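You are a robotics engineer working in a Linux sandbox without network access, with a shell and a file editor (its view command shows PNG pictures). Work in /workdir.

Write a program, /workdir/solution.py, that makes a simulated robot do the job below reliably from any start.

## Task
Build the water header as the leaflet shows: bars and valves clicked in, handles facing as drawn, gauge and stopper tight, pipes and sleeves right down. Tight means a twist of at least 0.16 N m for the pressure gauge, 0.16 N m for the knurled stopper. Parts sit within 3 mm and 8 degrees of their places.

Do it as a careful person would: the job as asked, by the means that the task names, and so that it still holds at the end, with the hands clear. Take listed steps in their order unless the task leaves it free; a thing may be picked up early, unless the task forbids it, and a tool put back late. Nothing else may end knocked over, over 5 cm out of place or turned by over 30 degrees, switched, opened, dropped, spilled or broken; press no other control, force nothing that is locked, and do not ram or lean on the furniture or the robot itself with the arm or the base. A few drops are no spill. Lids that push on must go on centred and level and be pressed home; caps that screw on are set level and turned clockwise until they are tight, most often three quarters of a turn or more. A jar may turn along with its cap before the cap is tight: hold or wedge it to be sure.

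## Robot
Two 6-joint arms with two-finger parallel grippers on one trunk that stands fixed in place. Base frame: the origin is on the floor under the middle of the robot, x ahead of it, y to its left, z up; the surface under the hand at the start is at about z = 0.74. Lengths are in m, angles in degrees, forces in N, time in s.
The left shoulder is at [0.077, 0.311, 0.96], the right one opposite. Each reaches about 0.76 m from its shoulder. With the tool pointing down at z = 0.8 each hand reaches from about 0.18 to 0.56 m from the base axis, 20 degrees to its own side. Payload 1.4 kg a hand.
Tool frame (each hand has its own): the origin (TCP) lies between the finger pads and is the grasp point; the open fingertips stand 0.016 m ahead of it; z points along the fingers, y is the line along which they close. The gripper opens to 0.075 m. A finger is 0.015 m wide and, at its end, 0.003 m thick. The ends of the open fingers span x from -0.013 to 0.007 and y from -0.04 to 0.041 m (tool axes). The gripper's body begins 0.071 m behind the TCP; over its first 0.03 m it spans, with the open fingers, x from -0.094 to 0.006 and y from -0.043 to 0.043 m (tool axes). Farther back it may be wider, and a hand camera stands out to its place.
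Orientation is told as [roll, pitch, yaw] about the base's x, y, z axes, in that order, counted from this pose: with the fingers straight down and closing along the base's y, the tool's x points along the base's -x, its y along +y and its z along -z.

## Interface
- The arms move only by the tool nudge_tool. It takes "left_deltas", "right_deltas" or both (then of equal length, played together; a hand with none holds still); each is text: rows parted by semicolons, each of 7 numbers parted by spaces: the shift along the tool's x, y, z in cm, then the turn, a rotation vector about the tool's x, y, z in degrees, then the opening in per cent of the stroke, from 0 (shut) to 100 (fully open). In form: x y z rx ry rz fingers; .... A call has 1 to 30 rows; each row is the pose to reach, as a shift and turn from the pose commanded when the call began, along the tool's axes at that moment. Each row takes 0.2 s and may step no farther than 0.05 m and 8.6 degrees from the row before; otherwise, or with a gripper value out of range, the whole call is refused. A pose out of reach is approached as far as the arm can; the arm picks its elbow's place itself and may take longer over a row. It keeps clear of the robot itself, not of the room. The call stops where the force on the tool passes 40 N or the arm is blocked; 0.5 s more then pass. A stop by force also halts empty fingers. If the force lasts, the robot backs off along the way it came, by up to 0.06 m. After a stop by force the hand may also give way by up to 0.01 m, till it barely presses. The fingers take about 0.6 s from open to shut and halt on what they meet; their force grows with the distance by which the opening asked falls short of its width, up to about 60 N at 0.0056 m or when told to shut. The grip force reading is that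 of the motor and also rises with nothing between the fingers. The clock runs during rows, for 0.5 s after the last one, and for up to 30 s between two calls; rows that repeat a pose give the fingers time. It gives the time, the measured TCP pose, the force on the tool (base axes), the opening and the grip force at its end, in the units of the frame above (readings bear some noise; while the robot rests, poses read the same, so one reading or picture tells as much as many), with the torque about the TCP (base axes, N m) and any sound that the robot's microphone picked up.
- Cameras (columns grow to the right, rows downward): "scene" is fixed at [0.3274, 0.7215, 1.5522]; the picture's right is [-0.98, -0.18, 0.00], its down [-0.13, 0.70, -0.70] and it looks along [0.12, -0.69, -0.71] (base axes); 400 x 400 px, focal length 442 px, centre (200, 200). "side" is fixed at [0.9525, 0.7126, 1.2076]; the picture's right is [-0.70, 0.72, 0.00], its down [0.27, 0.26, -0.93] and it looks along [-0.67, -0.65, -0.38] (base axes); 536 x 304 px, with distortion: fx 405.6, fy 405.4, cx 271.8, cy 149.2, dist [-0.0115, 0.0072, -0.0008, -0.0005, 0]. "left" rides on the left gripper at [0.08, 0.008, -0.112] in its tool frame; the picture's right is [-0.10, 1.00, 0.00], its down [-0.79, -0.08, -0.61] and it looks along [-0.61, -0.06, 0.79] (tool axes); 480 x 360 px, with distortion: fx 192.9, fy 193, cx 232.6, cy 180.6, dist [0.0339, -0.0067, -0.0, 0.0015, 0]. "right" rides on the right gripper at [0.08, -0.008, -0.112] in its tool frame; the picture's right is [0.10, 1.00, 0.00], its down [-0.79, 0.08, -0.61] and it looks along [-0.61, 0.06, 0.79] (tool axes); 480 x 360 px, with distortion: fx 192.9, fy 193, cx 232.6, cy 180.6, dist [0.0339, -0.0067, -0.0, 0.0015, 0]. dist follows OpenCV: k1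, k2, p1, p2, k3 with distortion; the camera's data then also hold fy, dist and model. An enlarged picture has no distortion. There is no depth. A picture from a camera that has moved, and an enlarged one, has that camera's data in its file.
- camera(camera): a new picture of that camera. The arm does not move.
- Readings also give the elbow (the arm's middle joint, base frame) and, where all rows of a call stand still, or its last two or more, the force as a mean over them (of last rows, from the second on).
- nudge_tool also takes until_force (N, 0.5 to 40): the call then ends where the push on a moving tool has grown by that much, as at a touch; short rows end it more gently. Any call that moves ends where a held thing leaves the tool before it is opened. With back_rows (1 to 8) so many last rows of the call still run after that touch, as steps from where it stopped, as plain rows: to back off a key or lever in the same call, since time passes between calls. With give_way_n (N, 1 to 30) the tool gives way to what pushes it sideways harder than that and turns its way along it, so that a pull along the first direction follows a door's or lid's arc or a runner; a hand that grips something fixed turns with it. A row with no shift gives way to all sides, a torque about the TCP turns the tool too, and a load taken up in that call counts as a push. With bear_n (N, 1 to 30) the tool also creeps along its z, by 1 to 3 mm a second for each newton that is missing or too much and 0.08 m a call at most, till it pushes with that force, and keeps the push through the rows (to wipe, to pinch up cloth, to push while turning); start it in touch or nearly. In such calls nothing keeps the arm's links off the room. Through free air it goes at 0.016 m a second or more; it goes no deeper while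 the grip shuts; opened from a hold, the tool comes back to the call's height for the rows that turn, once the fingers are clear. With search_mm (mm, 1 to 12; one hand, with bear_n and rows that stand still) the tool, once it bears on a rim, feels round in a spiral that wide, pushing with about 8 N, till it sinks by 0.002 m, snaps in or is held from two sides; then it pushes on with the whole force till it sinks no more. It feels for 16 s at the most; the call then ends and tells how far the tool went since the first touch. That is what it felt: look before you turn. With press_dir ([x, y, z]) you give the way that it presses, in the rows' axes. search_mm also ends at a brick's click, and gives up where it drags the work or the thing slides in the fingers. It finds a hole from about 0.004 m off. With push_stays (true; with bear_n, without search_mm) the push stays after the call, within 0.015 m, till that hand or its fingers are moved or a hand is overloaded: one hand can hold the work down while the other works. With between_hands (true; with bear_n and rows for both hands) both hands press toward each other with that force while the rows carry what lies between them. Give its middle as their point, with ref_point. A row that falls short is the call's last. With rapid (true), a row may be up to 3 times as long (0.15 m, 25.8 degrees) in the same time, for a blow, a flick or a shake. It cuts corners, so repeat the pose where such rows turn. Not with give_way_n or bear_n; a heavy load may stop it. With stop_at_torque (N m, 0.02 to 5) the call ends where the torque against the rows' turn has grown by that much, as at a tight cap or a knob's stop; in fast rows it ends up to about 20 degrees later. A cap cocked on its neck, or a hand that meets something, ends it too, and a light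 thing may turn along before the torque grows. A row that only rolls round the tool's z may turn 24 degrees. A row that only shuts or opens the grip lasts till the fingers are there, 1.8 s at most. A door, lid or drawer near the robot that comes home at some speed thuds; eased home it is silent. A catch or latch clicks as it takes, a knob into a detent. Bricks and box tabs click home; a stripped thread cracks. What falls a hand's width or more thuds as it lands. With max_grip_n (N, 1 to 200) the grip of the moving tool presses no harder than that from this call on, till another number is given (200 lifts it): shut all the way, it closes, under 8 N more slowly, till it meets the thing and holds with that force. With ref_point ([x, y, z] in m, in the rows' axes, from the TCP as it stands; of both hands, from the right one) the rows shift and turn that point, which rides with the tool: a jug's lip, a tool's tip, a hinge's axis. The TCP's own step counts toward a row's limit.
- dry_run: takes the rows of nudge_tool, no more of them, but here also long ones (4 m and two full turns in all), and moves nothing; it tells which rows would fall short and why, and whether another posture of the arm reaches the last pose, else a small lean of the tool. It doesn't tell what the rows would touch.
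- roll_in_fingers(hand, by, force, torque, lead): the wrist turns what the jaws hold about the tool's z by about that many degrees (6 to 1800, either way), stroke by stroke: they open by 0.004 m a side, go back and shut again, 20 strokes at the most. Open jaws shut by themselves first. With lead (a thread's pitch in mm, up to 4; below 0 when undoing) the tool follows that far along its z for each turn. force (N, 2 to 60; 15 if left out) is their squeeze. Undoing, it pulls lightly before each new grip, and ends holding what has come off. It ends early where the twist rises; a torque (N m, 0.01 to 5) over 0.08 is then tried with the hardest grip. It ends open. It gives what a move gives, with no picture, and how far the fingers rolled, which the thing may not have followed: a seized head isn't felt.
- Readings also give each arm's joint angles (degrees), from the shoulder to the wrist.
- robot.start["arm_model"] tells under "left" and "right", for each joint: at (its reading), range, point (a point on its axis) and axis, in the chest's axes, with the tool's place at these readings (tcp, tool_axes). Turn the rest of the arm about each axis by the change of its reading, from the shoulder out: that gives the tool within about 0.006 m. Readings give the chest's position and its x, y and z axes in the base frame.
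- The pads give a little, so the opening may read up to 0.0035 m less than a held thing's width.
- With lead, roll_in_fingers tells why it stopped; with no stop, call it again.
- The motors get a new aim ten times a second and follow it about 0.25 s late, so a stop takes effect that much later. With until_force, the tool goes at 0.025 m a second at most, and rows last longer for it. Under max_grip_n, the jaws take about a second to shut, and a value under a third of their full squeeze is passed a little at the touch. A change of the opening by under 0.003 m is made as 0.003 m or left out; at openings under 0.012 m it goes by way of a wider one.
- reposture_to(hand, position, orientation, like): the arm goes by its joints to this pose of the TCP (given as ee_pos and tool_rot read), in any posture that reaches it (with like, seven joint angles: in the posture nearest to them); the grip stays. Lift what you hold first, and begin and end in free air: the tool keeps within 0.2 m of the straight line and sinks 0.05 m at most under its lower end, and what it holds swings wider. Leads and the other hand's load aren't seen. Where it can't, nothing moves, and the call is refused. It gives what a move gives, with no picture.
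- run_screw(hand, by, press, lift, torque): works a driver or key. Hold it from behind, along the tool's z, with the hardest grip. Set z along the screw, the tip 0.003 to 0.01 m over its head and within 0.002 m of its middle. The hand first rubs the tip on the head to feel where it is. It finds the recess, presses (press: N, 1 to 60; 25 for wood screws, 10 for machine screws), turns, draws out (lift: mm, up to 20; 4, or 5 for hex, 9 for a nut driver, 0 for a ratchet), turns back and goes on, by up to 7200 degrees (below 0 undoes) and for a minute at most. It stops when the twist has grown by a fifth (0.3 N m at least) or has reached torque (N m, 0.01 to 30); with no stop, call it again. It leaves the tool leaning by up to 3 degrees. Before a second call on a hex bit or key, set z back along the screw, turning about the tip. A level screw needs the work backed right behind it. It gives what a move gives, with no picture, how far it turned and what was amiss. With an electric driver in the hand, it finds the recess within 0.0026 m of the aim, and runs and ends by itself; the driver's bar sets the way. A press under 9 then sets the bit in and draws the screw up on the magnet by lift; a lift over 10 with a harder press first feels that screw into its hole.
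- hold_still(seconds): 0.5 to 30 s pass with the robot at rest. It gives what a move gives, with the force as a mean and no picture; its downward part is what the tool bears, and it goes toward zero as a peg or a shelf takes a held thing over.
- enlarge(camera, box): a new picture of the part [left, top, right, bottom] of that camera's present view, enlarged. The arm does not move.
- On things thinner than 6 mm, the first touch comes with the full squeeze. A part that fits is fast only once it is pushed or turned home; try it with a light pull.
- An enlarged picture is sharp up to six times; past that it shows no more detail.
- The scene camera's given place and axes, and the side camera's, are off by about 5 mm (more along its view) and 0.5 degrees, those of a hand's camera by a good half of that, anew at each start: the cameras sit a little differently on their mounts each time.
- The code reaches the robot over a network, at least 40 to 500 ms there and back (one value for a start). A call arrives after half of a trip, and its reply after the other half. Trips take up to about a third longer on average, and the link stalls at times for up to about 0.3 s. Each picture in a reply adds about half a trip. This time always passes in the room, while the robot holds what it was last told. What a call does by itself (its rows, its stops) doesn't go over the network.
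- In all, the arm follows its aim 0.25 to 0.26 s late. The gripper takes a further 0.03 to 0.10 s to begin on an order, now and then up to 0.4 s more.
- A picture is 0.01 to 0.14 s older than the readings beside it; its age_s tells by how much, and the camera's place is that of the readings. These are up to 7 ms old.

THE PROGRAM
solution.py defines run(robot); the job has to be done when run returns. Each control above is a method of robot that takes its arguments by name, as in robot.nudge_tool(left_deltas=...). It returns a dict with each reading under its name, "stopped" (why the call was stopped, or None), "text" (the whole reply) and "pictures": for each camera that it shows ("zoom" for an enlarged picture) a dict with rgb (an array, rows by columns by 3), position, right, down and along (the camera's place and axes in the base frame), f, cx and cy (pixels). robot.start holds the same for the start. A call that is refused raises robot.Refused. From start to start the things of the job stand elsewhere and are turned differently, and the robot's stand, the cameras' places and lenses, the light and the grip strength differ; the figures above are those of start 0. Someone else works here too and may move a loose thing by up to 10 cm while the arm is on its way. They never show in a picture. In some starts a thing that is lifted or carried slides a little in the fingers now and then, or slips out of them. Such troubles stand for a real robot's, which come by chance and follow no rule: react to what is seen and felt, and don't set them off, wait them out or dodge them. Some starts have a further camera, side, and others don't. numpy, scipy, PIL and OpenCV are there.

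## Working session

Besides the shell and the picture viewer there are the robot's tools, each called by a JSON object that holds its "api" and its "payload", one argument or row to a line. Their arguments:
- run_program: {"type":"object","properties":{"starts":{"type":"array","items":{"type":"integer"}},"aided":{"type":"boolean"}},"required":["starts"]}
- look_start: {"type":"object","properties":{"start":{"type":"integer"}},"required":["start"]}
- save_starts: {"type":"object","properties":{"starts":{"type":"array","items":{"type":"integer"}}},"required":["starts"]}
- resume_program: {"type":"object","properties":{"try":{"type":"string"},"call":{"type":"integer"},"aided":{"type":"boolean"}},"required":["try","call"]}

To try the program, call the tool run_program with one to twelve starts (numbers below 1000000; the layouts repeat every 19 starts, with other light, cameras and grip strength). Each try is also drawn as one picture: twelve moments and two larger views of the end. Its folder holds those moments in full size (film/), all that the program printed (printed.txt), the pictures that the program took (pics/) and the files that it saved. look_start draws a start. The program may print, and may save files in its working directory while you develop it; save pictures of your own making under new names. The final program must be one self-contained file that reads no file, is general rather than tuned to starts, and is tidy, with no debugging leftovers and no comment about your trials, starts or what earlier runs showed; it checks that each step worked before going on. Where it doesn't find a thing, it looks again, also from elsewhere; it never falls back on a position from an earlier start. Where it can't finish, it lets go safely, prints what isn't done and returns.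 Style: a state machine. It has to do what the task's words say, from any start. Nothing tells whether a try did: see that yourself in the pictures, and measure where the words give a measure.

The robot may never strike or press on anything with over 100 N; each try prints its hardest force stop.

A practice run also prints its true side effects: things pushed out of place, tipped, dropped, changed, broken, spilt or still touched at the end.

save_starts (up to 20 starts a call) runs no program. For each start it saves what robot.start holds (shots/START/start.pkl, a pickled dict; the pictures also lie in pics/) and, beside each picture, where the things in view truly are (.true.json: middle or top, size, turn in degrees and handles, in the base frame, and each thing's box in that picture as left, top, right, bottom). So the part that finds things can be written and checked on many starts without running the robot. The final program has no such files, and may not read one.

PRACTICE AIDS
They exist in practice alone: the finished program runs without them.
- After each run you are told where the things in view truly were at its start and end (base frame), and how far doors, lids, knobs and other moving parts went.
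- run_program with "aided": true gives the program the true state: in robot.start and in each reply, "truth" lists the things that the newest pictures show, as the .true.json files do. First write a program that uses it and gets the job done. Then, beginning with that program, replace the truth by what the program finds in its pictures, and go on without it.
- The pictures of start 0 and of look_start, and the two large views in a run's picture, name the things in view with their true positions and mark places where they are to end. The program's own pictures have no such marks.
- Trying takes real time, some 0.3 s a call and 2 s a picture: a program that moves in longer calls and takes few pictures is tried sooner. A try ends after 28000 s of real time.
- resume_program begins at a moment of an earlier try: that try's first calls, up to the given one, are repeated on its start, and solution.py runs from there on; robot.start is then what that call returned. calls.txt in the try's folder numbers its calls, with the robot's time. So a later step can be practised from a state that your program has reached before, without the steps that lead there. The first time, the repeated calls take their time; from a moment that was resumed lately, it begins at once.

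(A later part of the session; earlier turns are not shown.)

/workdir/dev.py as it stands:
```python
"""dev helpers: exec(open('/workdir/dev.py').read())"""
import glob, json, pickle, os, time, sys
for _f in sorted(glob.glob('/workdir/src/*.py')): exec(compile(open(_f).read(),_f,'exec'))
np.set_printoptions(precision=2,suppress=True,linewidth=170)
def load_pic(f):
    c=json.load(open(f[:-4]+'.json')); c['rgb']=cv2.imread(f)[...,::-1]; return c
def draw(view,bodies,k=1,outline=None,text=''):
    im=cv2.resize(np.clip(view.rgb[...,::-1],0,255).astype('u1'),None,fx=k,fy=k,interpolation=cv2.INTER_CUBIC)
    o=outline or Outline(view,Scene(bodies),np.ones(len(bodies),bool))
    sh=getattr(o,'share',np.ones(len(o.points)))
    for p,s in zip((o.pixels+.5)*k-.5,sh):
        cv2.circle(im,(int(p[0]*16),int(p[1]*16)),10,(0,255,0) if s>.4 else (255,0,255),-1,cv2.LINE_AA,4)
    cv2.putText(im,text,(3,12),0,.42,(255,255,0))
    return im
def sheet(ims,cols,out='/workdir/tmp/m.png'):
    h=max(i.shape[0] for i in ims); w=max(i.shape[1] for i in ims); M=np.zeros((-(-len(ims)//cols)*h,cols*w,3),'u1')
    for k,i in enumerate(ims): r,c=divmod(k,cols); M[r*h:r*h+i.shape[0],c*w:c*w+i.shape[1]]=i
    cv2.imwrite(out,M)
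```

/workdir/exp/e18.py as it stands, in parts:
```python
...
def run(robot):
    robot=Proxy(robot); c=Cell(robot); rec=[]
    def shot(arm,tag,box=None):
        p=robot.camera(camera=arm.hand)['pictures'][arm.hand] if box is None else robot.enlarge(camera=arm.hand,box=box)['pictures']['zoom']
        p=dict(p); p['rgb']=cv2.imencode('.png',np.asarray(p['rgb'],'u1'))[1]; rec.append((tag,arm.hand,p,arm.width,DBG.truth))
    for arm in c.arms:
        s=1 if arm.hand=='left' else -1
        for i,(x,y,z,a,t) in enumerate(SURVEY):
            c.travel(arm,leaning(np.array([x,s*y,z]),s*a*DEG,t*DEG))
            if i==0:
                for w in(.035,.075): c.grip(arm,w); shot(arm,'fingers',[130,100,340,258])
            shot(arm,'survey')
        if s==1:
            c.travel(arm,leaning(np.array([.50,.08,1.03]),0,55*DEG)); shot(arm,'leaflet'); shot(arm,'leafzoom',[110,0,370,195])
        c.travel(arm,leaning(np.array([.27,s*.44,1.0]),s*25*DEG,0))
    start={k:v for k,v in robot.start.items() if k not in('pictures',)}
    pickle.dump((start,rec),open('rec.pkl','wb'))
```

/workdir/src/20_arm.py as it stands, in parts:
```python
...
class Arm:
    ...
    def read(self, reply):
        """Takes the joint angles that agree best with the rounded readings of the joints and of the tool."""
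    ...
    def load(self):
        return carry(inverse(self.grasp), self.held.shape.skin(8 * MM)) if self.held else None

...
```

{"api": "run_program", "payload": {
  "starts": [23,24,25,26,27,28,29,30,31,32,33,34],
  "aided": true
}}

```text
start 23: the program ran to its end; ended at 79 s after 51 calls; force stops 0; side effects: none; picture: runs/035_start23/film.png
truly, at the start (base frame, m): blue pipe stub middle [0.592, 0.501, 0.796], turned -89.0 degrees; copper sleeve middle [0.415, -0.39, 0.764], turned -86.0 degrees; blue pipe stub middle [0.593, 0.451, 0.796], turned -89.0 degrees; copper sleeve middle [0.411, -0.34, 0.764], turned -86.0 degrees; blue pipe stub middle [0.593, 0.401, 0.796], turned -89.0 degrees; copper sleeve middle [0.408, -0.29, 0.764], turned -86.0 degrees; red pipe stub middle [0.594, 0.351, 0.796], turned -89.0 degrees; copper sleeve middle [0.405, -0.24, 0.764], turned -86.0 degrees; red pipe stub middle [0.594, 0.301, 0.796], turned -89.0 degrees; copper sleeve middle [0.451, -0.13, 0.748], turned 7.0 degrees; cold water bar middle [0.34, 0.387, 0.762], turned -42.0 degrees; blue handled valve middle [0.47, -0.186, 0.778], turned -86.0 degrees; blue handled valve middle [0.474, -0.236, 0.778], turned -86.0 degrees; blue handled valve middle [0.477, -0.285, 0.778], turned -86.0 degrees; hot water bar middle [0.519, 0.332, 0.77], turned 96.0 degrees; red handled valve middle [0.48, -0.335, 0.778], turned -86.0 degrees
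truly, at the end (base frame, m): blue pipe stub middle [0.592, 0.501, 0.796], turned -89.0 degrees; copper sleeve middle [0.415, -0.39, 0.764], turned -86.0 degrees; blue pipe stub middle [0.593, 0.451, 0.796], turned -89.0 degrees; copper sleeve middle [0.411, -0.34, 0.764], turned -86.0 degrees; blue pipe stub middle [0.593, 0.401, 0.796], turned -89.0 degrees; copper sleeve middle [0.408, -0.29, 0.764], turned -86.0 degrees; red pipe stub middle [0.594, 0.351, 0.796], turned -89.0 degrees; copper sleeve middle [0.405, -0.24, 0.764], turned -86.0 degrees; red pipe stub middle [0.594, 0.301, 0.796], turned -89.0 degrees; copper sleeve middle [0.451, -0.13, 0.748], turned 7.0 degrees; cold water bar middle [0.34, 0.387, 0.762], turned -42.0 degrees; blue handled valve middle [0.47, -0.186, 0.778], turned -86.0 degrees; blue handled valve middle [0.474, -0.236, 0.778], turned -86.0 degrees; blue handled valve middle [0.477, -0.285, 0.778], turned -86.0 degrees; hot water bar middle [0.519, 0.332, 0.77], turned 96.0 degrees; red handled valve middle [0.48, -0.335, 0.778], turned -86.0 degrees

start 24: the program ran to its end; ended at 71 s after 51 calls; force stops 0; side effects: none; picture: runs/035_start24/film.png
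truly, at the start (base frame, m): blue pipe stub middle [0.617, 0.439, 0.796], turned -104.0 degrees; copper sleeve middle [0.432, -0.41, 0.749], turned -178.0 degrees; blue pipe stub middle [0.605, 0.39, 0.796], turned -104.0 degrees; copper sleeve middle [0.425, -0.32, 0.764], turned -90.0 degrees; blue pipe stub middle [0.593, 0.341, 0.796], turned -104.0 degrees; copper sleeve middle [0.425, -0.27, 0.764], turned -90.0 degrees; red pipe stub middle [0.581, 0.293, 0.796], turned -104.0 degrees; copper sleeve middle [0.425, -0.22, 0.764], turned -90.0 degrees; red pipe stub middle [0.57, 0.244, 0.796], turned -104.0 degrees; copper sleeve middle [0.425, -0.17, 0.764], turned -90.0 degrees; cold water bar middle [0.396, 0.4, 0.766], turned 29.0 degrees; blue handled valve middle [0.494, -0.17, 0.778], turned -90.0 degrees; blue handled valve middle [0.494, -0.22, 0.778], turned -90.0 degrees; blue handled valve middle [0.494, -0.27, 0.778], turned -90.0 degrees; hot water bar middle [0.521, 0.36, 0.777], turned -104.0 degrees; red handled valve middle [0.494, -0.32, 0.778], turned -90.0 degrees
truly, at the end (base frame, m): blue pipe stub middle [0.617, 0.439, 0.796], turned -104.0 degrees; copper sleeve middle [0.432, -0.41, 0.749], turned -178.0 degrees; blue pipe stub middle [0.605, 0.39, 0.796], turned -104.0 degrees; copper sleeve middle [0.425, -0.32, 0.764], turned -90.0 degrees; blue pipe stub middle [0.593, 0.341, 0.796], turned -104.0 degrees; copper sleeve middle [0.425, -0.27, 0.764], turned -90.0 degrees; red pipe stub middle [0.581, 0.293, 0.796], turned -104.0 degrees; copper sleeve middle [0.425, -0.22, 0.764], turned -90.0 degrees; red pipe stub middle [0.57, 0.244, 0.796], turned -104.0 degrees; copper sleeve middle [0.425, -0.17, 0.764], turned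 -90.0 degrees; cold water bar middle [0.396, 0.4, 0.766], turned 29.0 degrees; blue handled valve middle [0.494, -0.17, 0.778], turned -90.0 degrees; blue handled valve middle [0.494, -0.22, 0.778], turned -90.0 degrees; blue handled valve middle [0.494, -0.27, 0.778], turned -90.0 degrees; hot water bar middle [0.521, 0.36, 0.777], turned -104.0 degrees; red handled valve middle [0.494, -0.32, 0.778], turned -90.0 degrees

start 25: the program ran to its end; ended at 70 s after 51 calls; force stops 0; side effects: none; picture: runs/035_start25/film.png
truly, at the start (base frame, m): blue pipe stub middle [0.494, 0.483, 0.796], turned -81.0 degrees; copper sleeve middle [0.425, -0.37, 0.764], turned -90.0 degrees; blue pipe stub middle [0.501, 0.433, 0.796], turned -81.0 degrees; copper sleeve middle [0.425, -0.32, 0.764], turned -90.0 degrees; blue pipe stub middle [0.509, 0.384, 0.796], turned -81.0 degrees; copper sleeve middle [0.425, -0.27, 0.764], turned -90.0 degrees; red pipe stub middle [0.517, 0.334, 0.796], turned -81.0 degrees; copper sleeve middle [0.425, -0.22, 0.764], turned -90.0 degrees; red pipe stub middle [0.525, 0.285, 0.796], turned -81.0 degrees; copper sleeve middle [0.425, -0.17, 0.764], turned -90.0 degrees; cold water bar middle [0.34, 0.21, 0.767], turned 64.0 degrees; blue handled valve middle [0.46, -0.118, 0.774], turned 165.0 degrees; blue handled valve middle [0.494, -0.22, 0.778], turned -90.0 degrees; blue handled valve middle [0.494, -0.27, 0.778], turned -90.0 degrees; hot water bar middle [0.441, 0.302, 0.77], turned -84.0 degrees; red handled valve middle [0.494, -0.32, 0.778], turned -90.0 degrees
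truly, at the end (base frame, m): blue pipe stub middle [0.494, 0.483, 0.796], turned -81.0 degrees; copper sleeve middle [0.425, -0.37, 0.764], turned -90.0 degrees; blue pipe stub middle [0.501, 0.433, 0.796], turned -81.0 degrees; copper sleeve middle [0.425, -0.32, 0.764], turned -90.0 degrees; blue pipe stub middle [0.509, 0.384, 0.796], turned -81.0 degrees; copper sleeve middle [0.425, -0.27, 0.764], turned -90.0 degrees; red pipe stub middle [0.517, 0.334, 0.796], turned -81.0 degrees; copper sleeve middle [0.425, -0.22, 0.764], turned -90.0 degrees; red pipe stub middle [0.525, 0.285, 0.796], turned -81.0 degrees; copper sleeve middle [0.425, -0.17, 0.764], turned -90.0 degrees; cold water bar middle [0.34, 0.21, 0.767], turned 64.0 degrees; blue handled valve middle [0.46, -0.118, 0.774], turned 165.0 degrees; blue handled valve middle [0.494, -0.22, 0.778], turned -90.0 degrees; blue handled valve middle [0.494, -0.27, 0.778], turned -90.0 degrees; hot water bar middle [0.441, 0.302, 0.77], turned -84.0 degrees; red handled valve middle [0.494, -0.32, 0.778], turned -90.0 degrees

start 26: the program ran to its end; ended at 69 s after 51 calls; force stops 0; side effects: none; picture: runs/035_start26/film.png
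truly, at the start (base frame, m): blue pipe stub middle [0.586, 0.446, 0.796], turned -91.0 degrees; copper sleeve middle [0.394, -0.39, 0.749], turned -15.0 degrees; blue pipe stub middle [0.585, 0.396, 0.796], turned -91.0 degrees; copper sleeve middle [0.362, -0.297, 0.764], turned -96.0 degrees; blue pipe stub middle [0.584, 0.346, 0.796], turned -91.0 degrees; copper sleeve middle [0.367, -0.247, 0.764], turned -96.0 degrees; red pipe stub middle [0.583, 0.296, 0.796], turned -91.0 degrees; copper sleeve middle [0.372, -0.198, 0.764], turned -96.0 degrees; red pipe stub middle [0.582, 0.246, 0.796], turned -91.0 degrees; copper sleeve middle [0.377, -0.148, 0.764], turned -96.0 degrees; cold water bar middle [0.389, 0.363, 0.761], turned 90.0 degrees; blue handled valve middle [0.485, -0.12, 0.775], turned 73.0 degrees; blue handled valve middle [0.441, -0.205, 0.778], turned -96.0 degrees; blue handled valve middle [0.436, -0.254, 0.778], turned -96.0 degrees; hot water bar middle [0.53, 0.234, 0.77], turned 80.0 degrees; red handled valve middle [0.431, -0.304, 0.778], turned -96.0 degrees
truly, at the end (base frame, m): blue pipe stub middle [0.586, 0.446, 0.796], turned -91.0 degrees; copper sleeve middle [0.394, -0.39, 0.749], turned -15.0 degrees; blue pipe stub middle [0.585, 0.396, 0.796], turned -91.0 degrees; copper sleeve middle [0.362, -0.297, 0.764], turned -96.0 degrees; blue pipe stub middle [0.584, 0.346, 0.796], turned -91.0 degrees; copper sleeve middle [0.367, -0.247, 0.764], turned -96.0 degrees; red pipe stub middle [0.583, 0.296, 0.796], turned -91.0 degrees; copper sleeve middle [0.372, -0.198, 0.764], turned -96.0 degrees; red pipe stub middle [0.582, 0.246, 0.796], turned -91.0 degrees; copper sleeve middle [0.377, -0.148, 0.764], turned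 -96.0 degrees; cold water bar middle [0.389, 0.363, 0.761], turned 90.0 degrees; blue handled valve middle [0.485, -0.12, 0.775], turned 73.0 degrees; blue handled valve middle [0.441, -0.205, 0.778], turned -96.0 degrees; blue handled valve middle [0.436, -0.254, 0.778], turned -96.0 degrees; hot water bar middle [0.53, 0.234, 0.77], turned 80.0 degrees; red handled valve middle [0.431, -0.304, 0.778], turned -96.0 degrees

start 27: the program ran to its end; ended at 68 s after 51 calls; force stops 0; side effects: none; picture: runs/035_start27/film.png
truly, at the start (base frame, m): blue pipe stub middle [0.49, 0.508, 0.796], turned -78.0 degrees; copper sleeve middle [0.475, -0.32, 0.764], turned -90.0 degrees; blue pipe stub middle [0.5, 0.459, 0.796], turned -78.0 degrees; copper sleeve middle [0.475, -0.27, 0.764], turned -90.0 degrees; blue pipe stub middle [0.511, 0.411, 0.796], turned -78.0 degrees; copper sleeve middle [0.475, -0.22, 0.764], turned -90.0 degrees; red pipe stub middle [0.521, 0.362, 0.796], turned -78.0 degrees; copper sleeve middle [0.475, -0.17, 0.764], turned -90.0 degrees; red pipe stub middle [0.532, 0.313, 0.796], turned -78.0 degrees; copper sleeve middle [0.475, -0.12, 0.764], turned -90.0 degrees; cold water bar middle [0.299, 0.265, 0.76], turned 153.0 degrees; blue handled valve middle [0.587, -0.062, 0.768], turned -159.0 degrees; blue handled valve middle [0.544, -0.17, 0.778], turned -90.0 degrees; blue handled valve middle [0.544, -0.22, 0.778], turned -90.0 degrees; hot water bar middle [0.437, 0.396, 0.777], turned -78.0 degrees; red handled valve middle [0.544, -0.27, 0.778], turned -90.0 degrees
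truly, at the end (base frame, m): blue pipe stub middle [0.49, 0.508, 0.796], turned -78.0 degrees; copper sleeve middle [0.475, -0.32, 0.764], turned -90.0 degrees; blue pipe stub middle [0.5, 0.459, 0.796], turned -78.0 degrees; copper sleeve middle [0.475, -0.27, 0.764], turned -90.0 degrees; blue pipe stub middle [0.511, 0.411, 0.796], turned -78.0 degrees; copper sleeve middle [0.475, -0.22, 0.764], turned -90.0 degrees; red pipe stub middle [0.521, 0.362, 0.796], turned -78.0 degrees; copper sleeve middle [0.475, -0.17, 0.764], turned -90.0 degrees; red pipe stub middle [0.532, 0.313, 0.796], turned -78.0 degrees; copper sleeve middle [0.475, -0.12, 0.764], turned -90.0 degrees; cold water bar middle [0.299, 0.265, 0.76], turned 153.0 degrees; blue handled valve middle [0.587, -0.062, 0.768], turned -159.0 degrees; blue handled valve middle [0.544, -0.17, 0.778], turned -90.0 degrees; blue handled valve middle [0.544, -0.22, 0.778], turned -90.0 degrees; hot water bar middle [0.437, 0.396, 0.777], turned -78.0 degrees; red handled valve middle [0.544, -0.27, 0.778], turned -90.0 degrees

start 28: the program ran to its end; ended at 71 s after 51 calls; force stops 0; side effects: none; picture: runs/035_start28/film.png
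truly, at the start (base frame, m): blue pipe stub middle [0.45, 0.53, 0.796], turned -64.0 degrees; copper sleeve middle [0.438, -0.335, 0.764], turned -137.0 degrees; blue pipe stub middle [0.472, 0.485, 0.796], turned -64.0 degrees; copper sleeve middle [0.425, -0.27, 0.764], turned -90.0 degrees; blue pipe stub middle [0.494, 0.439, 0.796], turned -64.0 degrees; copper sleeve middle [0.425, -0.22, 0.764], turned -90.0 degrees; red pipe stub middle [0.516, 0.394, 0.796], turned -64.0 degrees; copper sleeve middle [0.425, -0.17, 0.764], turned -90.0 degrees; red pipe stub middle [0.537, 0.349, 0.796], turned -64.0 degrees; copper sleeve middle [0.425, -0.12, 0.764], turned -90.0 degrees; cold water bar middle [0.362, 0.319, 0.77], turned -70.0 degrees; blue handled valve middle [0.458, -0.067, 0.774], turned -165.0 degrees; blue handled valve middle [0.494, -0.17, 0.778], turned -90.0 degrees; blue handled valve middle [0.494, -0.22, 0.778], turned -90.0 degrees; hot water bar middle [0.461, 0.377, 0.77], turned -55.0 degrees; red handled valve middle [0.494, -0.27, 0.778], turned -90.0 degrees
truly, at the end (base frame, m): blue pipe stub middle [0.45, 0.53, 0.796], turned -64.0 degrees; copper sleeve middle [0.438, -0.335, 0.764], turned -137.0 degrees; blue pipe stub middle [0.472, 0.485, 0.796], turned -64.0 degrees; copper sleeve middle [0.425, -0.27, 0.764], turned -90.0 degrees; blue pipe stub middle [0.494, 0.439, 0.796], turned -64.0 degrees; copper sleeve middle [0.425, -0.22, 0.764], turned -90.0 degrees; red pipe stub middle [0.516, 0.394, 0.796], turned -64.0 degrees; copper sleeve middle [0.425, -0.17, 0.764], turned -90.0 degrees; red pipe stub middle [0.537, 0.349, 0.796], turned -64.0 degrees; copper sleeve middle [0.425, -0.12, 0.764], turned -90.0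 degrees; cold water bar middle [0.362, 0.319, 0.77], turned -70.0 degrees; blue handled valve middle [0.458, -0.067, 0.774], turned -165.0 degrees; blue handled valve middle [0.494, -0.17, 0.778], turned -90.0 degrees; blue handled valve middle [0.494, -0.22, 0.778], turned -90.0 degrees; hot water bar middle [0.461, 0.377, 0.77], turned -55.0 degrees; red handled valve middle [0.494, -0.27, 0.778], turned -90.0 degrees

start 29: the program ran to its end; ended at 71 s after 51 calls; force stops 0; side effects: none; picture: runs/035_start29/film.png
truly, at the start (base frame, m): blue pipe stub middle [0.477, 0.364, 0.796], turned -76.0 degrees; copper sleeve middle [0.469, -0.517, 0.748], turned 121.0 degrees; blue pipe stub middle [0.489, 0.315, 0.796], turned -76.0 degrees; copper sleeve middle [0.425, -0.42, 0.764], turned -90.0 degrees; blue pipe stub middle [0.5, 0.266, 0.796], turned -76.0 degrees; copper sleeve middle [0.425, -0.37, 0.764], turned -90.0 degrees; red pipe stub middle [0.512, 0.218, 0.796], turned -76.0 degrees; copper sleeve middle [0.425, -0.32, 0.764], turned -90.0 degrees; red pipe stub middle [0.524, 0.169, 0.796], turned -76.0 degrees; copper sleeve middle [0.425, -0.27, 0.764], turned -90.0 degrees; cold water bar middle [0.288, 0.153, 0.764], turned 4.0 degrees; blue handled valve middle [0.494, -0.27, 0.778], turned -90.0 degrees; blue handled valve middle [0.494, -0.32, 0.778], turned -90.0 degrees; blue handled valve middle [0.494, -0.37, 0.778], turned -90.0 degrees; hot water bar middle [0.427, 0.25, 0.777], turned -76.0 degrees; red handled valve middle [0.494, -0.42, 0.778], turned -90.0 degrees
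truly, at the end (base frame, m): blue pipe stub middle [0.477, 0.364, 0.796], turned -76.0 degrees; copper sleeve middle [0.469, -0.517, 0.748], turned 121.0 degrees; blue pipe stub middle [0.489, 0.315, 0.796], turned -76.0 degrees; copper sleeve middle [0.425, -0.42, 0.764], turned -90.0 degrees; blue pipe stub middle [0.5, 0.266, 0.796], turned -76.0 degrees; copper sleeve middle [0.425, -0.37, 0.764], turned -90.0 degrees; red pipe stub middle [0.512, 0.218, 0.796], turned -76.0 degrees; copper sleeve middle [0.425, -0.32, 0.764], turned -90.0 degrees; red pipe stub middle [0.524, 0.169, 0.796], turned -76.0 degrees; copper sleeve middle [0.425, -0.27, 0.764], turned -90.0 degrees; cold water bar middle [0.288, 0.153, 0.764], turned 4.0 degrees; blue handled valve middle [0.494, -0.27, 0.778], turned -90.0 degrees; blue handled valve middle [0.494, -0.32, 0.778], turned -90.0 degrees; blue handled valve middle [0.494, -0.37, 0.778], turned -90.0 degrees; hot water bar middle [0.427, 0.25, 0.777], turned -76.0 degrees; red handled valve middle [0.494, -0.42, 0.778], turned -90.0 degrees

start 30: the program ran to its end; ended at 74 s after 51 calls; force stops 0; side effects: none; picture: runs/035_start30/film.png
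truly, at the start (base frame, m): blue pipe stub middle [0.496, 0.514, 0.796], turned -83.0 degrees; copper sleeve middle [0.335, -0.356, 0.749], turned 165.0 degrees; blue pipe stub middle [0.502, 0.464, 0.796], turned -83.0 degrees; copper sleeve middle [0.348, -0.266, 0.764], turned -108.0 degrees; blue pipe stub middle [0.507, 0.415, 0.796], turned -83.0 degrees; copper sleeve middle [0.363, -0.219, 0.764], turned -108.0 degrees; red pipe stub middle [0.513, 0.365, 0.796], turned -83.0 degrees; copper sleeve middle [0.378, -0.171, 0.764], turned -108.0 degrees; red pipe stub middle [0.519, 0.315, 0.796], turned -83.0 degrees; copper sleeve middle [0.457, -0.101, 0.748], turned 101.0 degrees; cold water bar middle [0.277, 0.43, 0.754], turned 116.0 degrees; blue handled valve middle [0.459, -0.144, 0.778], turned -108.0 degrees; blue handled valve middle [0.444, -0.192, 0.778], turned -108.0 degrees; blue handled valve middle [0.429, -0.24, 0.778], turned -108.0 degrees; hot water bar middle [0.423, 0.468, 0.77], turned 107.0 degrees; red handled valve middle [0.413, -0.287, 0.778], turned -108.0 degrees
truly, at the end (base frame, m): blue pipe stub middle [0.496, 0.514, 0.796], turned -83.0 degrees; copper sleeve middle [0.335, -0.356, 0.749], turned 165.0 degrees; blue pipe stub middle [0.502, 0.464, 0.796], turned -83.0 degrees; copper sleeve middle [0.348, -0.266, 0.764], turned -108.0 degrees; blue pipe stub middle [0.507, 0.415, 0.796], turned -83.0 degrees; copper sleeve middle [0.363, -0.219, 0.764], turned -108.0 degrees; red pipe stub middle [0.513, 0.365, 0.796], turned -83.0 degrees; copper sleeve middle [0.378, -0.171, 0.764], turned -108.0 degrees; red pipe stub middle [0.519, 0.315, 0.796], turned -83.0 degrees; copper sleeve middle [0.457, -0.101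, 0.748], turned 101.0 degrees; cold water bar middle [0.277, 0.43, 0.754], turned 116.0 degrees; blue handled valve middle [0.459, -0.144, 0.778], turned -108.0 degrees; blue handled valve middle [0.444, -0.192, 0.778], turned -108.0 degrees; blue handled valve middle [0.429, -0.24, 0.778], turned -108.0 degrees; hot water bar middle [0.423, 0.468, 0.77], turned 107.0 degrees; red handled valve middle [0.413, -0.287, 0.778], turned -108.0 degrees

start 31: the program ran to its end; ended at 89 s after 51 calls; force stops 0; side effects: none; picture: runs/035_start31/film.png
truly, at the start (base frame, m): blue pipe stub middle [0.589, 0.41, 0.796], turned -106.0 degrees; copper sleeve middle [0.425, -0.37, 0.764], turned -90.0 degrees; blue pipe stub middle [0.575, 0.362, 0.796], turned -106.0 degrees; copper sleeve middle [0.425, -0.32, 0.764], turned -90.0 degrees; blue pipe stub middle [0.562, 0.314, 0.796], turned -106.0 degrees; copper sleeve middle [0.425, -0.27, 0.764], turned -90.0 degrees; red pipe stub middle [0.548, 0.266, 0.796], turned -106.0 degrees; copper sleeve middle [0.425, -0.22, 0.764], turned -90.0 degrees; red pipe stub middle [0.534, 0.218, 0.796], turned -106.0 degrees; copper sleeve middle [0.425, -0.17, 0.764], turned -90.0 degrees; cold water bar middle [0.368, 0.249, 0.77], turned -109.0 degrees; blue handled valve middle [0.498, -0.12, 0.774], turned -169.0 degrees; blue handled valve middle [0.494, -0.22, 0.778], turned -90.0 degrees; blue handled valve middle [0.494, -0.27, 0.778], turned -90.0 degrees; hot water bar middle [0.49, 0.336, 0.777], turned -106.0 degrees; red handled valve middle [0.494, -0.32, 0.778], turned -90.0 degrees
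truly, at the end (base frame, m): blue pipe stub middle [0.589, 0.41, 0.796], turned -106.0 degrees; copper sleeve middle [0.425, -0.37, 0.764], turned -90.0 degrees; blue pipe stub middle [0.575, 0.362, 0.796], turned -106.0 degrees; copper sleeve middle [0.425, -0.32, 0.764], turned -90.0 degrees; blue pipe stub middle [0.562, 0.314, 0.796], turned -106.0 degrees; copper sleeve middle [0.425, -0.27, 0.764], turned -90.0 degrees; red pipe stub middle [0.548, 0.266, 0.796], turned -106.0 degrees; copper sleeve middle [0.425, -0.22, 0.764], turned -90.0 degrees; red pipe stub middle [0.534, 0.218, 0.796], turned -106.0 degrees; copper sleeve middle [0.425, -0.17, 0.764], turned -90.0 degrees; cold water bar middle [0.368, 0.249, 0.77], turned -109.0 degrees; blue handled valve middle [0.498, -0.12, 0.774], turned -169.0 degrees; blue handled valve middle [0.494, -0.22, 0.778], turned -90.0 degrees; blue handled valve middle [0.494, -0.27, 0.778], turned -90.0 degrees; hot water bar middle [0.49, 0.336, 0.777], turned -106.0 degrees; red handled valve middle [0.494, -0.32, 0.778], turned -90.0 degrees

start 32: the program ran to its end; ended at 80 s after 51 calls; force stops 0; side effects: none; picture: runs/035_start32/film.png
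truly, at the start (base frame, m): blue pipe stub middle [0.521, 0.483, 0.796], turned -81.0 degrees; copper sleeve middle [0.401, -0.347, 0.764], turned -91.0 degrees; blue pipe stub middle [0.529, 0.433, 0.796], turned -81.0 degrees; copper sleeve middle [0.402, -0.297, 0.764], turned -91.0 degrees; blue pipe stub middle [0.537, 0.384, 0.796], turned -81.0 degrees; copper sleeve middle [0.403, -0.247, 0.764], turned -91.0 degrees; red pipe stub middle [0.544, 0.335, 0.796], turned -81.0 degrees; copper sleeve middle [0.404, -0.197, 0.764], turned -91.0 degrees; red pipe stub middle [0.552, 0.285, 0.796], turned -81.0 degrees; copper sleeve middle [0.419, -0.118, 0.763], turned -140.0 degrees; cold water bar middle [0.321, 0.38, 0.764], turned 65.0 degrees; blue handled valve middle [0.473, -0.149, 0.778], turned -91.0 degrees; blue handled valve middle [0.473, -0.199, 0.778], turned -91.0 degrees; blue handled valve middle [0.472, -0.249, 0.778], turned -91.0 degrees; hot water bar middle [0.438, 0.442, 0.77], turned -95.0 degrees; red handled valve middle [0.471, -0.299, 0.778], turned -91.0 degrees
truly, at the end (base frame, m): blue pipe stub middle [0.521, 0.483, 0.796], turned -81.0 degrees; copper sleeve middle [0.401, -0.347, 0.764], turned -91.0 degrees; blue pipe stub middle [0.529, 0.433, 0.796], turned -81.0 degrees; copper sleeve middle [0.402, -0.297, 0.764], turned -91.0 degrees; blue pipe stub middle [0.537, 0.384, 0.796], turned -81.0 degrees; copper sleeve middle [0.403, -0.247, 0.764], turned -91.0 degrees; red pipe stub middle [0.544, 0.335, 0.796], turned -81.0 degrees; copper sleeve middle [0.404, -0.197, 0.764], turned -91.0 degrees; red pipe stub middle [0.552, 0.285, 0.796], turned -81.0 degrees; copper sleeve middle [0.419, -0.118, 0.763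], turned -140.0 degrees; cold water bar middle [0.321, 0.38, 0.764], turned 65.0 degrees; blue handled valve middle [0.473, -0.149, 0.778], turned -91.0 degrees; blue handled valve middle [0.473, -0.199, 0.778], turned -91.0 degrees; blue handled valve middle [0.472, -0.249, 0.778], turned -91.0 degrees; hot water bar middle [0.438, 0.442, 0.77], turned -95.0 degrees; red handled valve middle [0.471, -0.299, 0.778], turned -91.0 degrees

start 33: the program ran to its end; ended at 76 s after 51 calls; force stops 0; side effects: none; picture: runs/035_start33/film.png
truly, at the start (base frame, m): blue pipe stub middle [0.526, 0.352, 0.796], turned -84.0 degrees; copper sleeve middle [0.342, -0.488, 0.748], turned 176.0 degrees; blue pipe stub middle [0.532, 0.302, 0.796], turned -84.0 degrees; copper sleeve middle [0.33, -0.401, 0.764], turned -89.0 degrees; blue pipe stub middle [0.538, 0.253, 0.796], turned -84.0 degrees; copper sleeve middle [0.329, -0.351, 0.764], turned -89.0 degrees; red pipe stub middle [0.543, 0.203, 0.796], turned -84.0 degrees; copper sleeve middle [0.328, -0.301, 0.764], turned -89.0 degrees; red pipe stub middle [0.549, 0.153, 0.796], turned -84.0 degrees; copper sleeve middle [0.347, -0.205, 0.749], turned 179.0 degrees; cold water bar middle [0.339, 0.316, 0.768], turned -178.0 degrees; blue handled valve middle [0.397, -0.251, 0.778], turned -89.0 degrees; blue handled valve middle [0.397, -0.301, 0.778], turned -89.0 degrees; blue handled valve middle [0.398, -0.351, 0.778], turned -89.0 degrees; hot water bar middle [0.457, 0.168, 0.77], turned -85.0 degrees; red handled valve middle [0.399, -0.401, 0.778], turned -89.0 degrees
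truly, at the end (base frame, m): blue pipe stub middle [0.526, 0.352, 0.796], turned -84.0 degrees; copper sleeve middle [0.342, -0.488, 0.748], turned 176.0 degrees; blue pipe stub middle [0.532, 0.302, 0.796], turned -84.0 degrees; copper sleeve middle [0.33, -0.401, 0.764], turned -89.0 degrees; blue pipe stub middle [0.538, 0.253, 0.796], turned -84.0 degrees; copper sleeve middle [0.329, -0.351, 0.764], turned -89.0 degrees; red pipe stub middle [0.543, 0.203, 0.796], turned -84.0 degrees; copper sleeve middle [0.328, -0.301, 0.764], turned -89.0 degrees; red pipe stub middle [0.549, 0.153, 0.796], turned -84.0 degrees; copper sleeve middle [0.347, -0.205, 0.749], turned 179.0 degrees; cold water bar middle [0.339, 0.316, 0.768], turned -178.0 degrees; blue handled valve middle [0.397, -0.251, 0.778], turned -89.0 degrees; blue handled valve middle [0.397, -0.301, 0.778], turned -89.0 degrees; blue handled valve middle [0.398, -0.351, 0.778], turned -89.0 degrees; hot water bar middle [0.457, 0.168, 0.77], turned -85.0 degrees; red handled valve middle [0.399, -0.401, 0.778], turned -89.0 degrees

start 34: the program ran to its end; ended at 77 s after 51 calls; force stops 0; side effects: none; picture: runs/035_start34/film.png
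truly, at the start (base frame, m): blue pipe stub middle [0.554, 0.457, 0.796], turned -87.0 degrees; copper sleeve middle [0.288, -0.35, 0.764], turned -89.0 degrees; blue pipe stub middle [0.556, 0.407, 0.796], turned -87.0 degrees; copper sleeve middle [0.287, -0.3, 0.764], turned -89.0 degrees; blue pipe stub middle [0.559, 0.357, 0.796], turned -87.0 degrees; copper sleeve middle [0.286, -0.25, 0.764], turned -89.0 degrees; red pipe stub middle [0.562, 0.307, 0.796], turned -87.0 degrees; copper sleeve middle [0.285, -0.2, 0.764], turned -89.0 degrees; red pipe stub middle [0.564, 0.257, 0.796], turned -87.0 degrees; copper sleeve middle [0.284, -0.15, 0.764], turned -89.0 degrees; cold water bar middle [0.352, 0.342, 0.763], turned -62.0 degrees; blue handled valve middle [0.55, -0.124, 0.774], turned -168.0 degrees; blue handled valve middle [0.354, -0.199, 0.778], turned -89.0 degrees; blue handled valve middle [0.355, -0.249, 0.778], turned -89.0 degrees; hot water bar middle [0.519, 0.24, 0.77], turned 90.0 degrees; red handled valve middle [0.356, -0.299, 0.778], turned -89.0 degrees
truly, at the end (base frame, m): blue pipe stub middle [0.554, 0.457, 0.796], turned -87.0 degrees; copper sleeve middle [0.288, -0.35, 0.764], turned -89.0 degrees; blue pipe stub middle [0.556, 0.407, 0.796], turned -87.0 degrees; copper sleeve middle [0.287, -0.3, 0.764], turned -89.0 degrees; blue pipe stub middle [0.559, 0.357, 0.796], turned -87.0 degrees; copper sleeve middle [0.286, -0.25, 0.764], turned -89.0 degrees; red pipe stub middle [0.562, 0.307, 0.796], turned -87.0 degrees; copper sleeve middle [0.285, -0.2, 0.764], turned -89.0 degrees; red pipe stub middle [0.564, 0.257, 0.796], turned -87.0 degrees; copper sleeve middle [0.284, -0.15, 0.764], turned -89.0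 degrees; cold water bar middle [0.352, 0.342, 0.763], turned -62.0 degrees; blue handled valve middle [0.55, -0.124, 0.774], turned -168.0 degrees; blue handled valve middle [0.354, -0.199, 0.778], turned -89.0 degrees; blue handled valve middle [0.355, -0.249, 0.778], turned -89.0 degrees; hot water bar middle [0.519, 0.24, 0.77], turned 90.0 degrees; red handled valve middle [0.356, -0.299, 0.778], turned -89.0 degrees
```

{"api": "run_program", "payload": {
  "starts": [35,36,37],
  "aided": true
}}

```text
start 35: the program ran to its end; ended at 83 s after 51 calls; force stops 0; side effects: none; picture: runs/036_start35/film.png
truly, at the start (base frame, m): blue pipe stub middle [0.458, 0.509, 0.796], turned -67.0 degrees; copper sleeve middle [0.453, -0.357, 0.75], turned -13.0 degrees; blue pipe stub middle [0.477, 0.462, 0.796], turned -67.0 degrees; copper sleeve middle [0.425, -0.27, 0.764], turned -90.0 degrees; blue pipe stub middle [0.497, 0.416, 0.796], turned -67.0 degrees; copper sleeve middle [0.425, -0.22, 0.764], turned -90.0 degrees; red pipe stub middle [0.516, 0.37, 0.796], turned -67.0 degrees; copper sleeve middle [0.425, -0.17, 0.764], turned -90.0 degrees; red pipe stub middle [0.535, 0.324, 0.796], turned -67.0 degrees; copper sleeve middle [0.448, -0.096, 0.764], turned 161.0 degrees; cold water bar middle [0.286, 0.356, 0.761], turned -80.0 degrees; blue handled valve middle [0.494, -0.12, 0.778], turned -90.0 degrees; blue handled valve middle [0.494, -0.17, 0.778], turned -90.0 degrees; blue handled valve middle [0.494, -0.22, 0.778], turned -90.0 degrees; hot water bar middle [0.41, 0.483, 0.77], turned 126.0 degrees; red handled valve middle [0.494, -0.27, 0.778], turned -90.0 degrees
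truly, at the end (base frame, m): blue pipe stub middle [0.458, 0.509, 0.796], turned -67.0 degrees; copper sleeve middle [0.453, -0.357, 0.75], turned -13.0 degrees; blue pipe stub middle [0.477, 0.462, 0.796], turned -67.0 degrees; copper sleeve middle [0.425, -0.27, 0.764], turned -90.0 degrees; blue pipe stub middle [0.497, 0.416, 0.796], turned -67.0 degrees; copper sleeve middle [0.425, -0.22, 0.764], turned -90.0 degrees; red pipe stub middle [0.516, 0.37, 0.796], turned -67.0 degrees; copper sleeve middle [0.425, -0.17, 0.764], turned -90.0 degrees; red pipe stub middle [0.535, 0.324, 0.796], turned -67.0 degrees; copper sleeve middle [0.448, -0.096, 0.764], turned 161.0 degrees; cold water bar middle [0.286, 0.356, 0.761], turned -80.0 degrees; blue handled valve middle [0.494, -0.12, 0.778], turned -90.0 degrees; blue handled valve middle [0.494, -0.17, 0.778], turned -90.0 degrees; blue handled valve middle [0.494, -0.22, 0.778], turned -90.0 degrees; hot water bar middle [0.41, 0.483, 0.77], turned 126.0 degrees; red handled valve middle [0.494, -0.27, 0.778], turned -90.0 degrees

start 36: the program ran to its end; ended at 76 s after 51 calls; force stops 0; side effects: none; picture: runs/036_start36/film.png
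truly, at the start (base frame, m): blue pipe stub middle [0.523, 0.539, 0.796], turned -82.0 degrees; copper sleeve middle [0.389, -0.329, 0.764], turned -91.0 degrees; blue pipe stub middle [0.53, 0.49, 0.796], turned -82.0 degrees; copper sleeve middle [0.391, -0.279, 0.764], turned -91.0 degrees; blue pipe stub middle [0.537, 0.44, 0.796], turned -82.0 degrees; copper sleeve middle [0.392, -0.229, 0.764], turned -91.0 degrees; red pipe stub middle [0.543, 0.391, 0.796], turned -82.0 degrees; copper sleeve middle [0.393, -0.179, 0.764], turned -91.0 degrees; red pipe stub middle [0.55, 0.341, 0.796], turned -82.0 degrees; copper sleeve middle [0.394, -0.129, 0.764], turned -91.0 degrees; cold water bar middle [0.389, 0.289, 0.77], turned 75.0 degrees; blue handled valve middle [0.463, -0.13, 0.778], turned -91.0 degrees; blue handled valve middle [0.462, -0.18, 0.778], turned -91.0 degrees; blue handled valve middle [0.461, -0.23, 0.778], turned -91.0 degrees; hot water bar middle [0.462, 0.431, 0.777], turned -82.0 degrees; red handled valve middle [0.46, -0.28, 0.778], turned -91.0 degrees
truly, at the end (base frame, m): blue pipe stub middle [0.523, 0.539, 0.796], turned -82.0 degrees; copper sleeve middle [0.389, -0.329, 0.764], turned -91.0 degrees; blue pipe stub middle [0.53, 0.49, 0.796], turned -82.0 degrees; copper sleeve middle [0.391, -0.279, 0.764], turned -91.0 degrees; blue pipe stub middle [0.537, 0.44, 0.796], turned -82.0 degrees; copper sleeve middle [0.392, -0.229, 0.764], turned -91.0 degrees; copper sleeve middle [0.393, -0.179, 0.764], turned -91.0 degrees; red pipe stub middle [0.55, 0.341, 0.796], turned -82.0 degrees; copper sleeve middle [0.394, -0.129, 0.764], turned -91.0 degrees; cold water bar middle [0.389, 0.289, 0.77], turned 75.0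 degrees; blue handled valve middle [0.463, -0.13, 0.778], turned -91.0 degrees; blue handled valve middle [0.462, -0.18, 0.778], turned -91.0 degrees; blue handled valve middle [0.461, -0.23, 0.778], turned -91.0 degrees; hot water bar middle [0.462, 0.431, 0.777], turned -82.0 degrees; red handled valve middle [0.46, -0.28, 0.778], turned -91.0 degrees; red handled valve middle [0.514, -0.431, 0.757], turned 139.0 degrees

start 37: the program ran to its end; ended at 84 s after 51 calls; force stops 0; side effects: none; picture: runs/036_start37/film.png
truly, at the start (base frame, m): blue pipe stub middle [0.557, 0.457, 0.796], turned -87.0 degrees; copper sleeve middle [0.445, -0.399, 0.748], turned -102.0 degrees; blue pipe stub middle [0.56, 0.407, 0.796], turned -87.0 degrees; copper sleeve middle [0.431, -0.311, 0.764], turned -90.0 degrees; blue pipe stub middle [0.563, 0.357, 0.796], turned -87.0 degrees; copper sleeve middle [0.431, -0.261, 0.764], turned -90.0 degrees; red pipe stub middle [0.565, 0.308, 0.796], turned -87.0 degrees; copper sleeve middle [0.431, -0.211, 0.764], turned -90.0 degrees; red pipe stub middle [0.568, 0.258, 0.796], turned -87.0 degrees; copper sleeve middle [0.43, -0.161, 0.764], turned -90.0 degrees; cold water bar middle [0.398, 0.268, 0.77], turned -73.0 degrees; blue handled valve middle [0.499, -0.16, 0.778], turned -90.0 degrees; blue handled valve middle [0.5, -0.21, 0.778], turned -90.0 degrees; blue handled valve middle [0.5, -0.26, 0.778], turned -90.0 degrees; hot water bar middle [0.49, 0.4, 0.77], turned -84.0 degrees; red handled valve middle [0.5, -0.31, 0.778], turned -90.0 degrees
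truly, at the end (base frame, m): blue pipe stub middle [0.557, 0.457, 0.796], turned -87.0 degrees; copper sleeve middle [0.445, -0.399, 0.748], turned -102.0 degrees; blue pipe stub middle [0.56, 0.407, 0.796], turned -87.0 degrees; copper sleeve middle [0.431, -0.311, 0.764], turned -90.0 degrees; blue pipe stub middle [0.563, 0.357, 0.796], turned -87.0 degrees; copper sleeve middle [0.431, -0.261, 0.764], turned -90.0 degrees; red pipe stub middle [0.565, 0.308, 0.796], turned -87.0 degrees; copper sleeve middle [0.431, -0.211, 0.764], turned -90.0 degrees; red pipe stub middle [0.568, 0.258, 0.796], turned -87.0 degrees; copper sleeve middle [0.43, -0.161, 0.764], turned -90.0 degrees; cold water bar middle [0.398, 0.268, 0.77], turned -73.0 degrees; blue handled valve middle [0.499, -0.16, 0.778], turned -90.0 degrees; blue handled valve middle [0.5, -0.21, 0.778], turned -90.0 degrees; blue handled valve middle [0.5, -0.26, 0.778], turned -90.0 degrees; hot water bar middle [0.49, 0.4, 0.77], turned -84.0 degrees; red handled valve middle [0.5, -0.31, 0.778], turned -90.0 degrees
```

```bash
cd /workdir && mkdir -p data/sv && for s in $(seq 19 37); do cp runs/03[456]_start$s/rec.pkl data/sv/$((s-19)).pkl; done; du -sh data/sv
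cat >> dev.py <<'EOF'
def load_sv(n):
    start,rec=pickle.load(open('/workdir/data/sv/%d.pkl'%n,'rb'))
    for r in rec: r[2]['rgb']=cv2.imdecode(r[2]['rgb'],1)
    return start,rec
EOF
python - <<'EOF'
exec(open('/workdir/dev.py').read())
ims=[]
for n in range(19):
    s,rec=load_sv(n); im=[r[2]['rgb'] for r in rec if r[0]=='leafzoom'][0][::-1,::-1,::-1].copy(); cv2.putText(im,str(n),(5,25),0,.8,(0,255,0),2); ims.append(im)
sheet(ims[:12],4); sheet(ims[12:],4,'/workdir/tmp/m2.png')
EOF
```

```text
120M	data/sv
```

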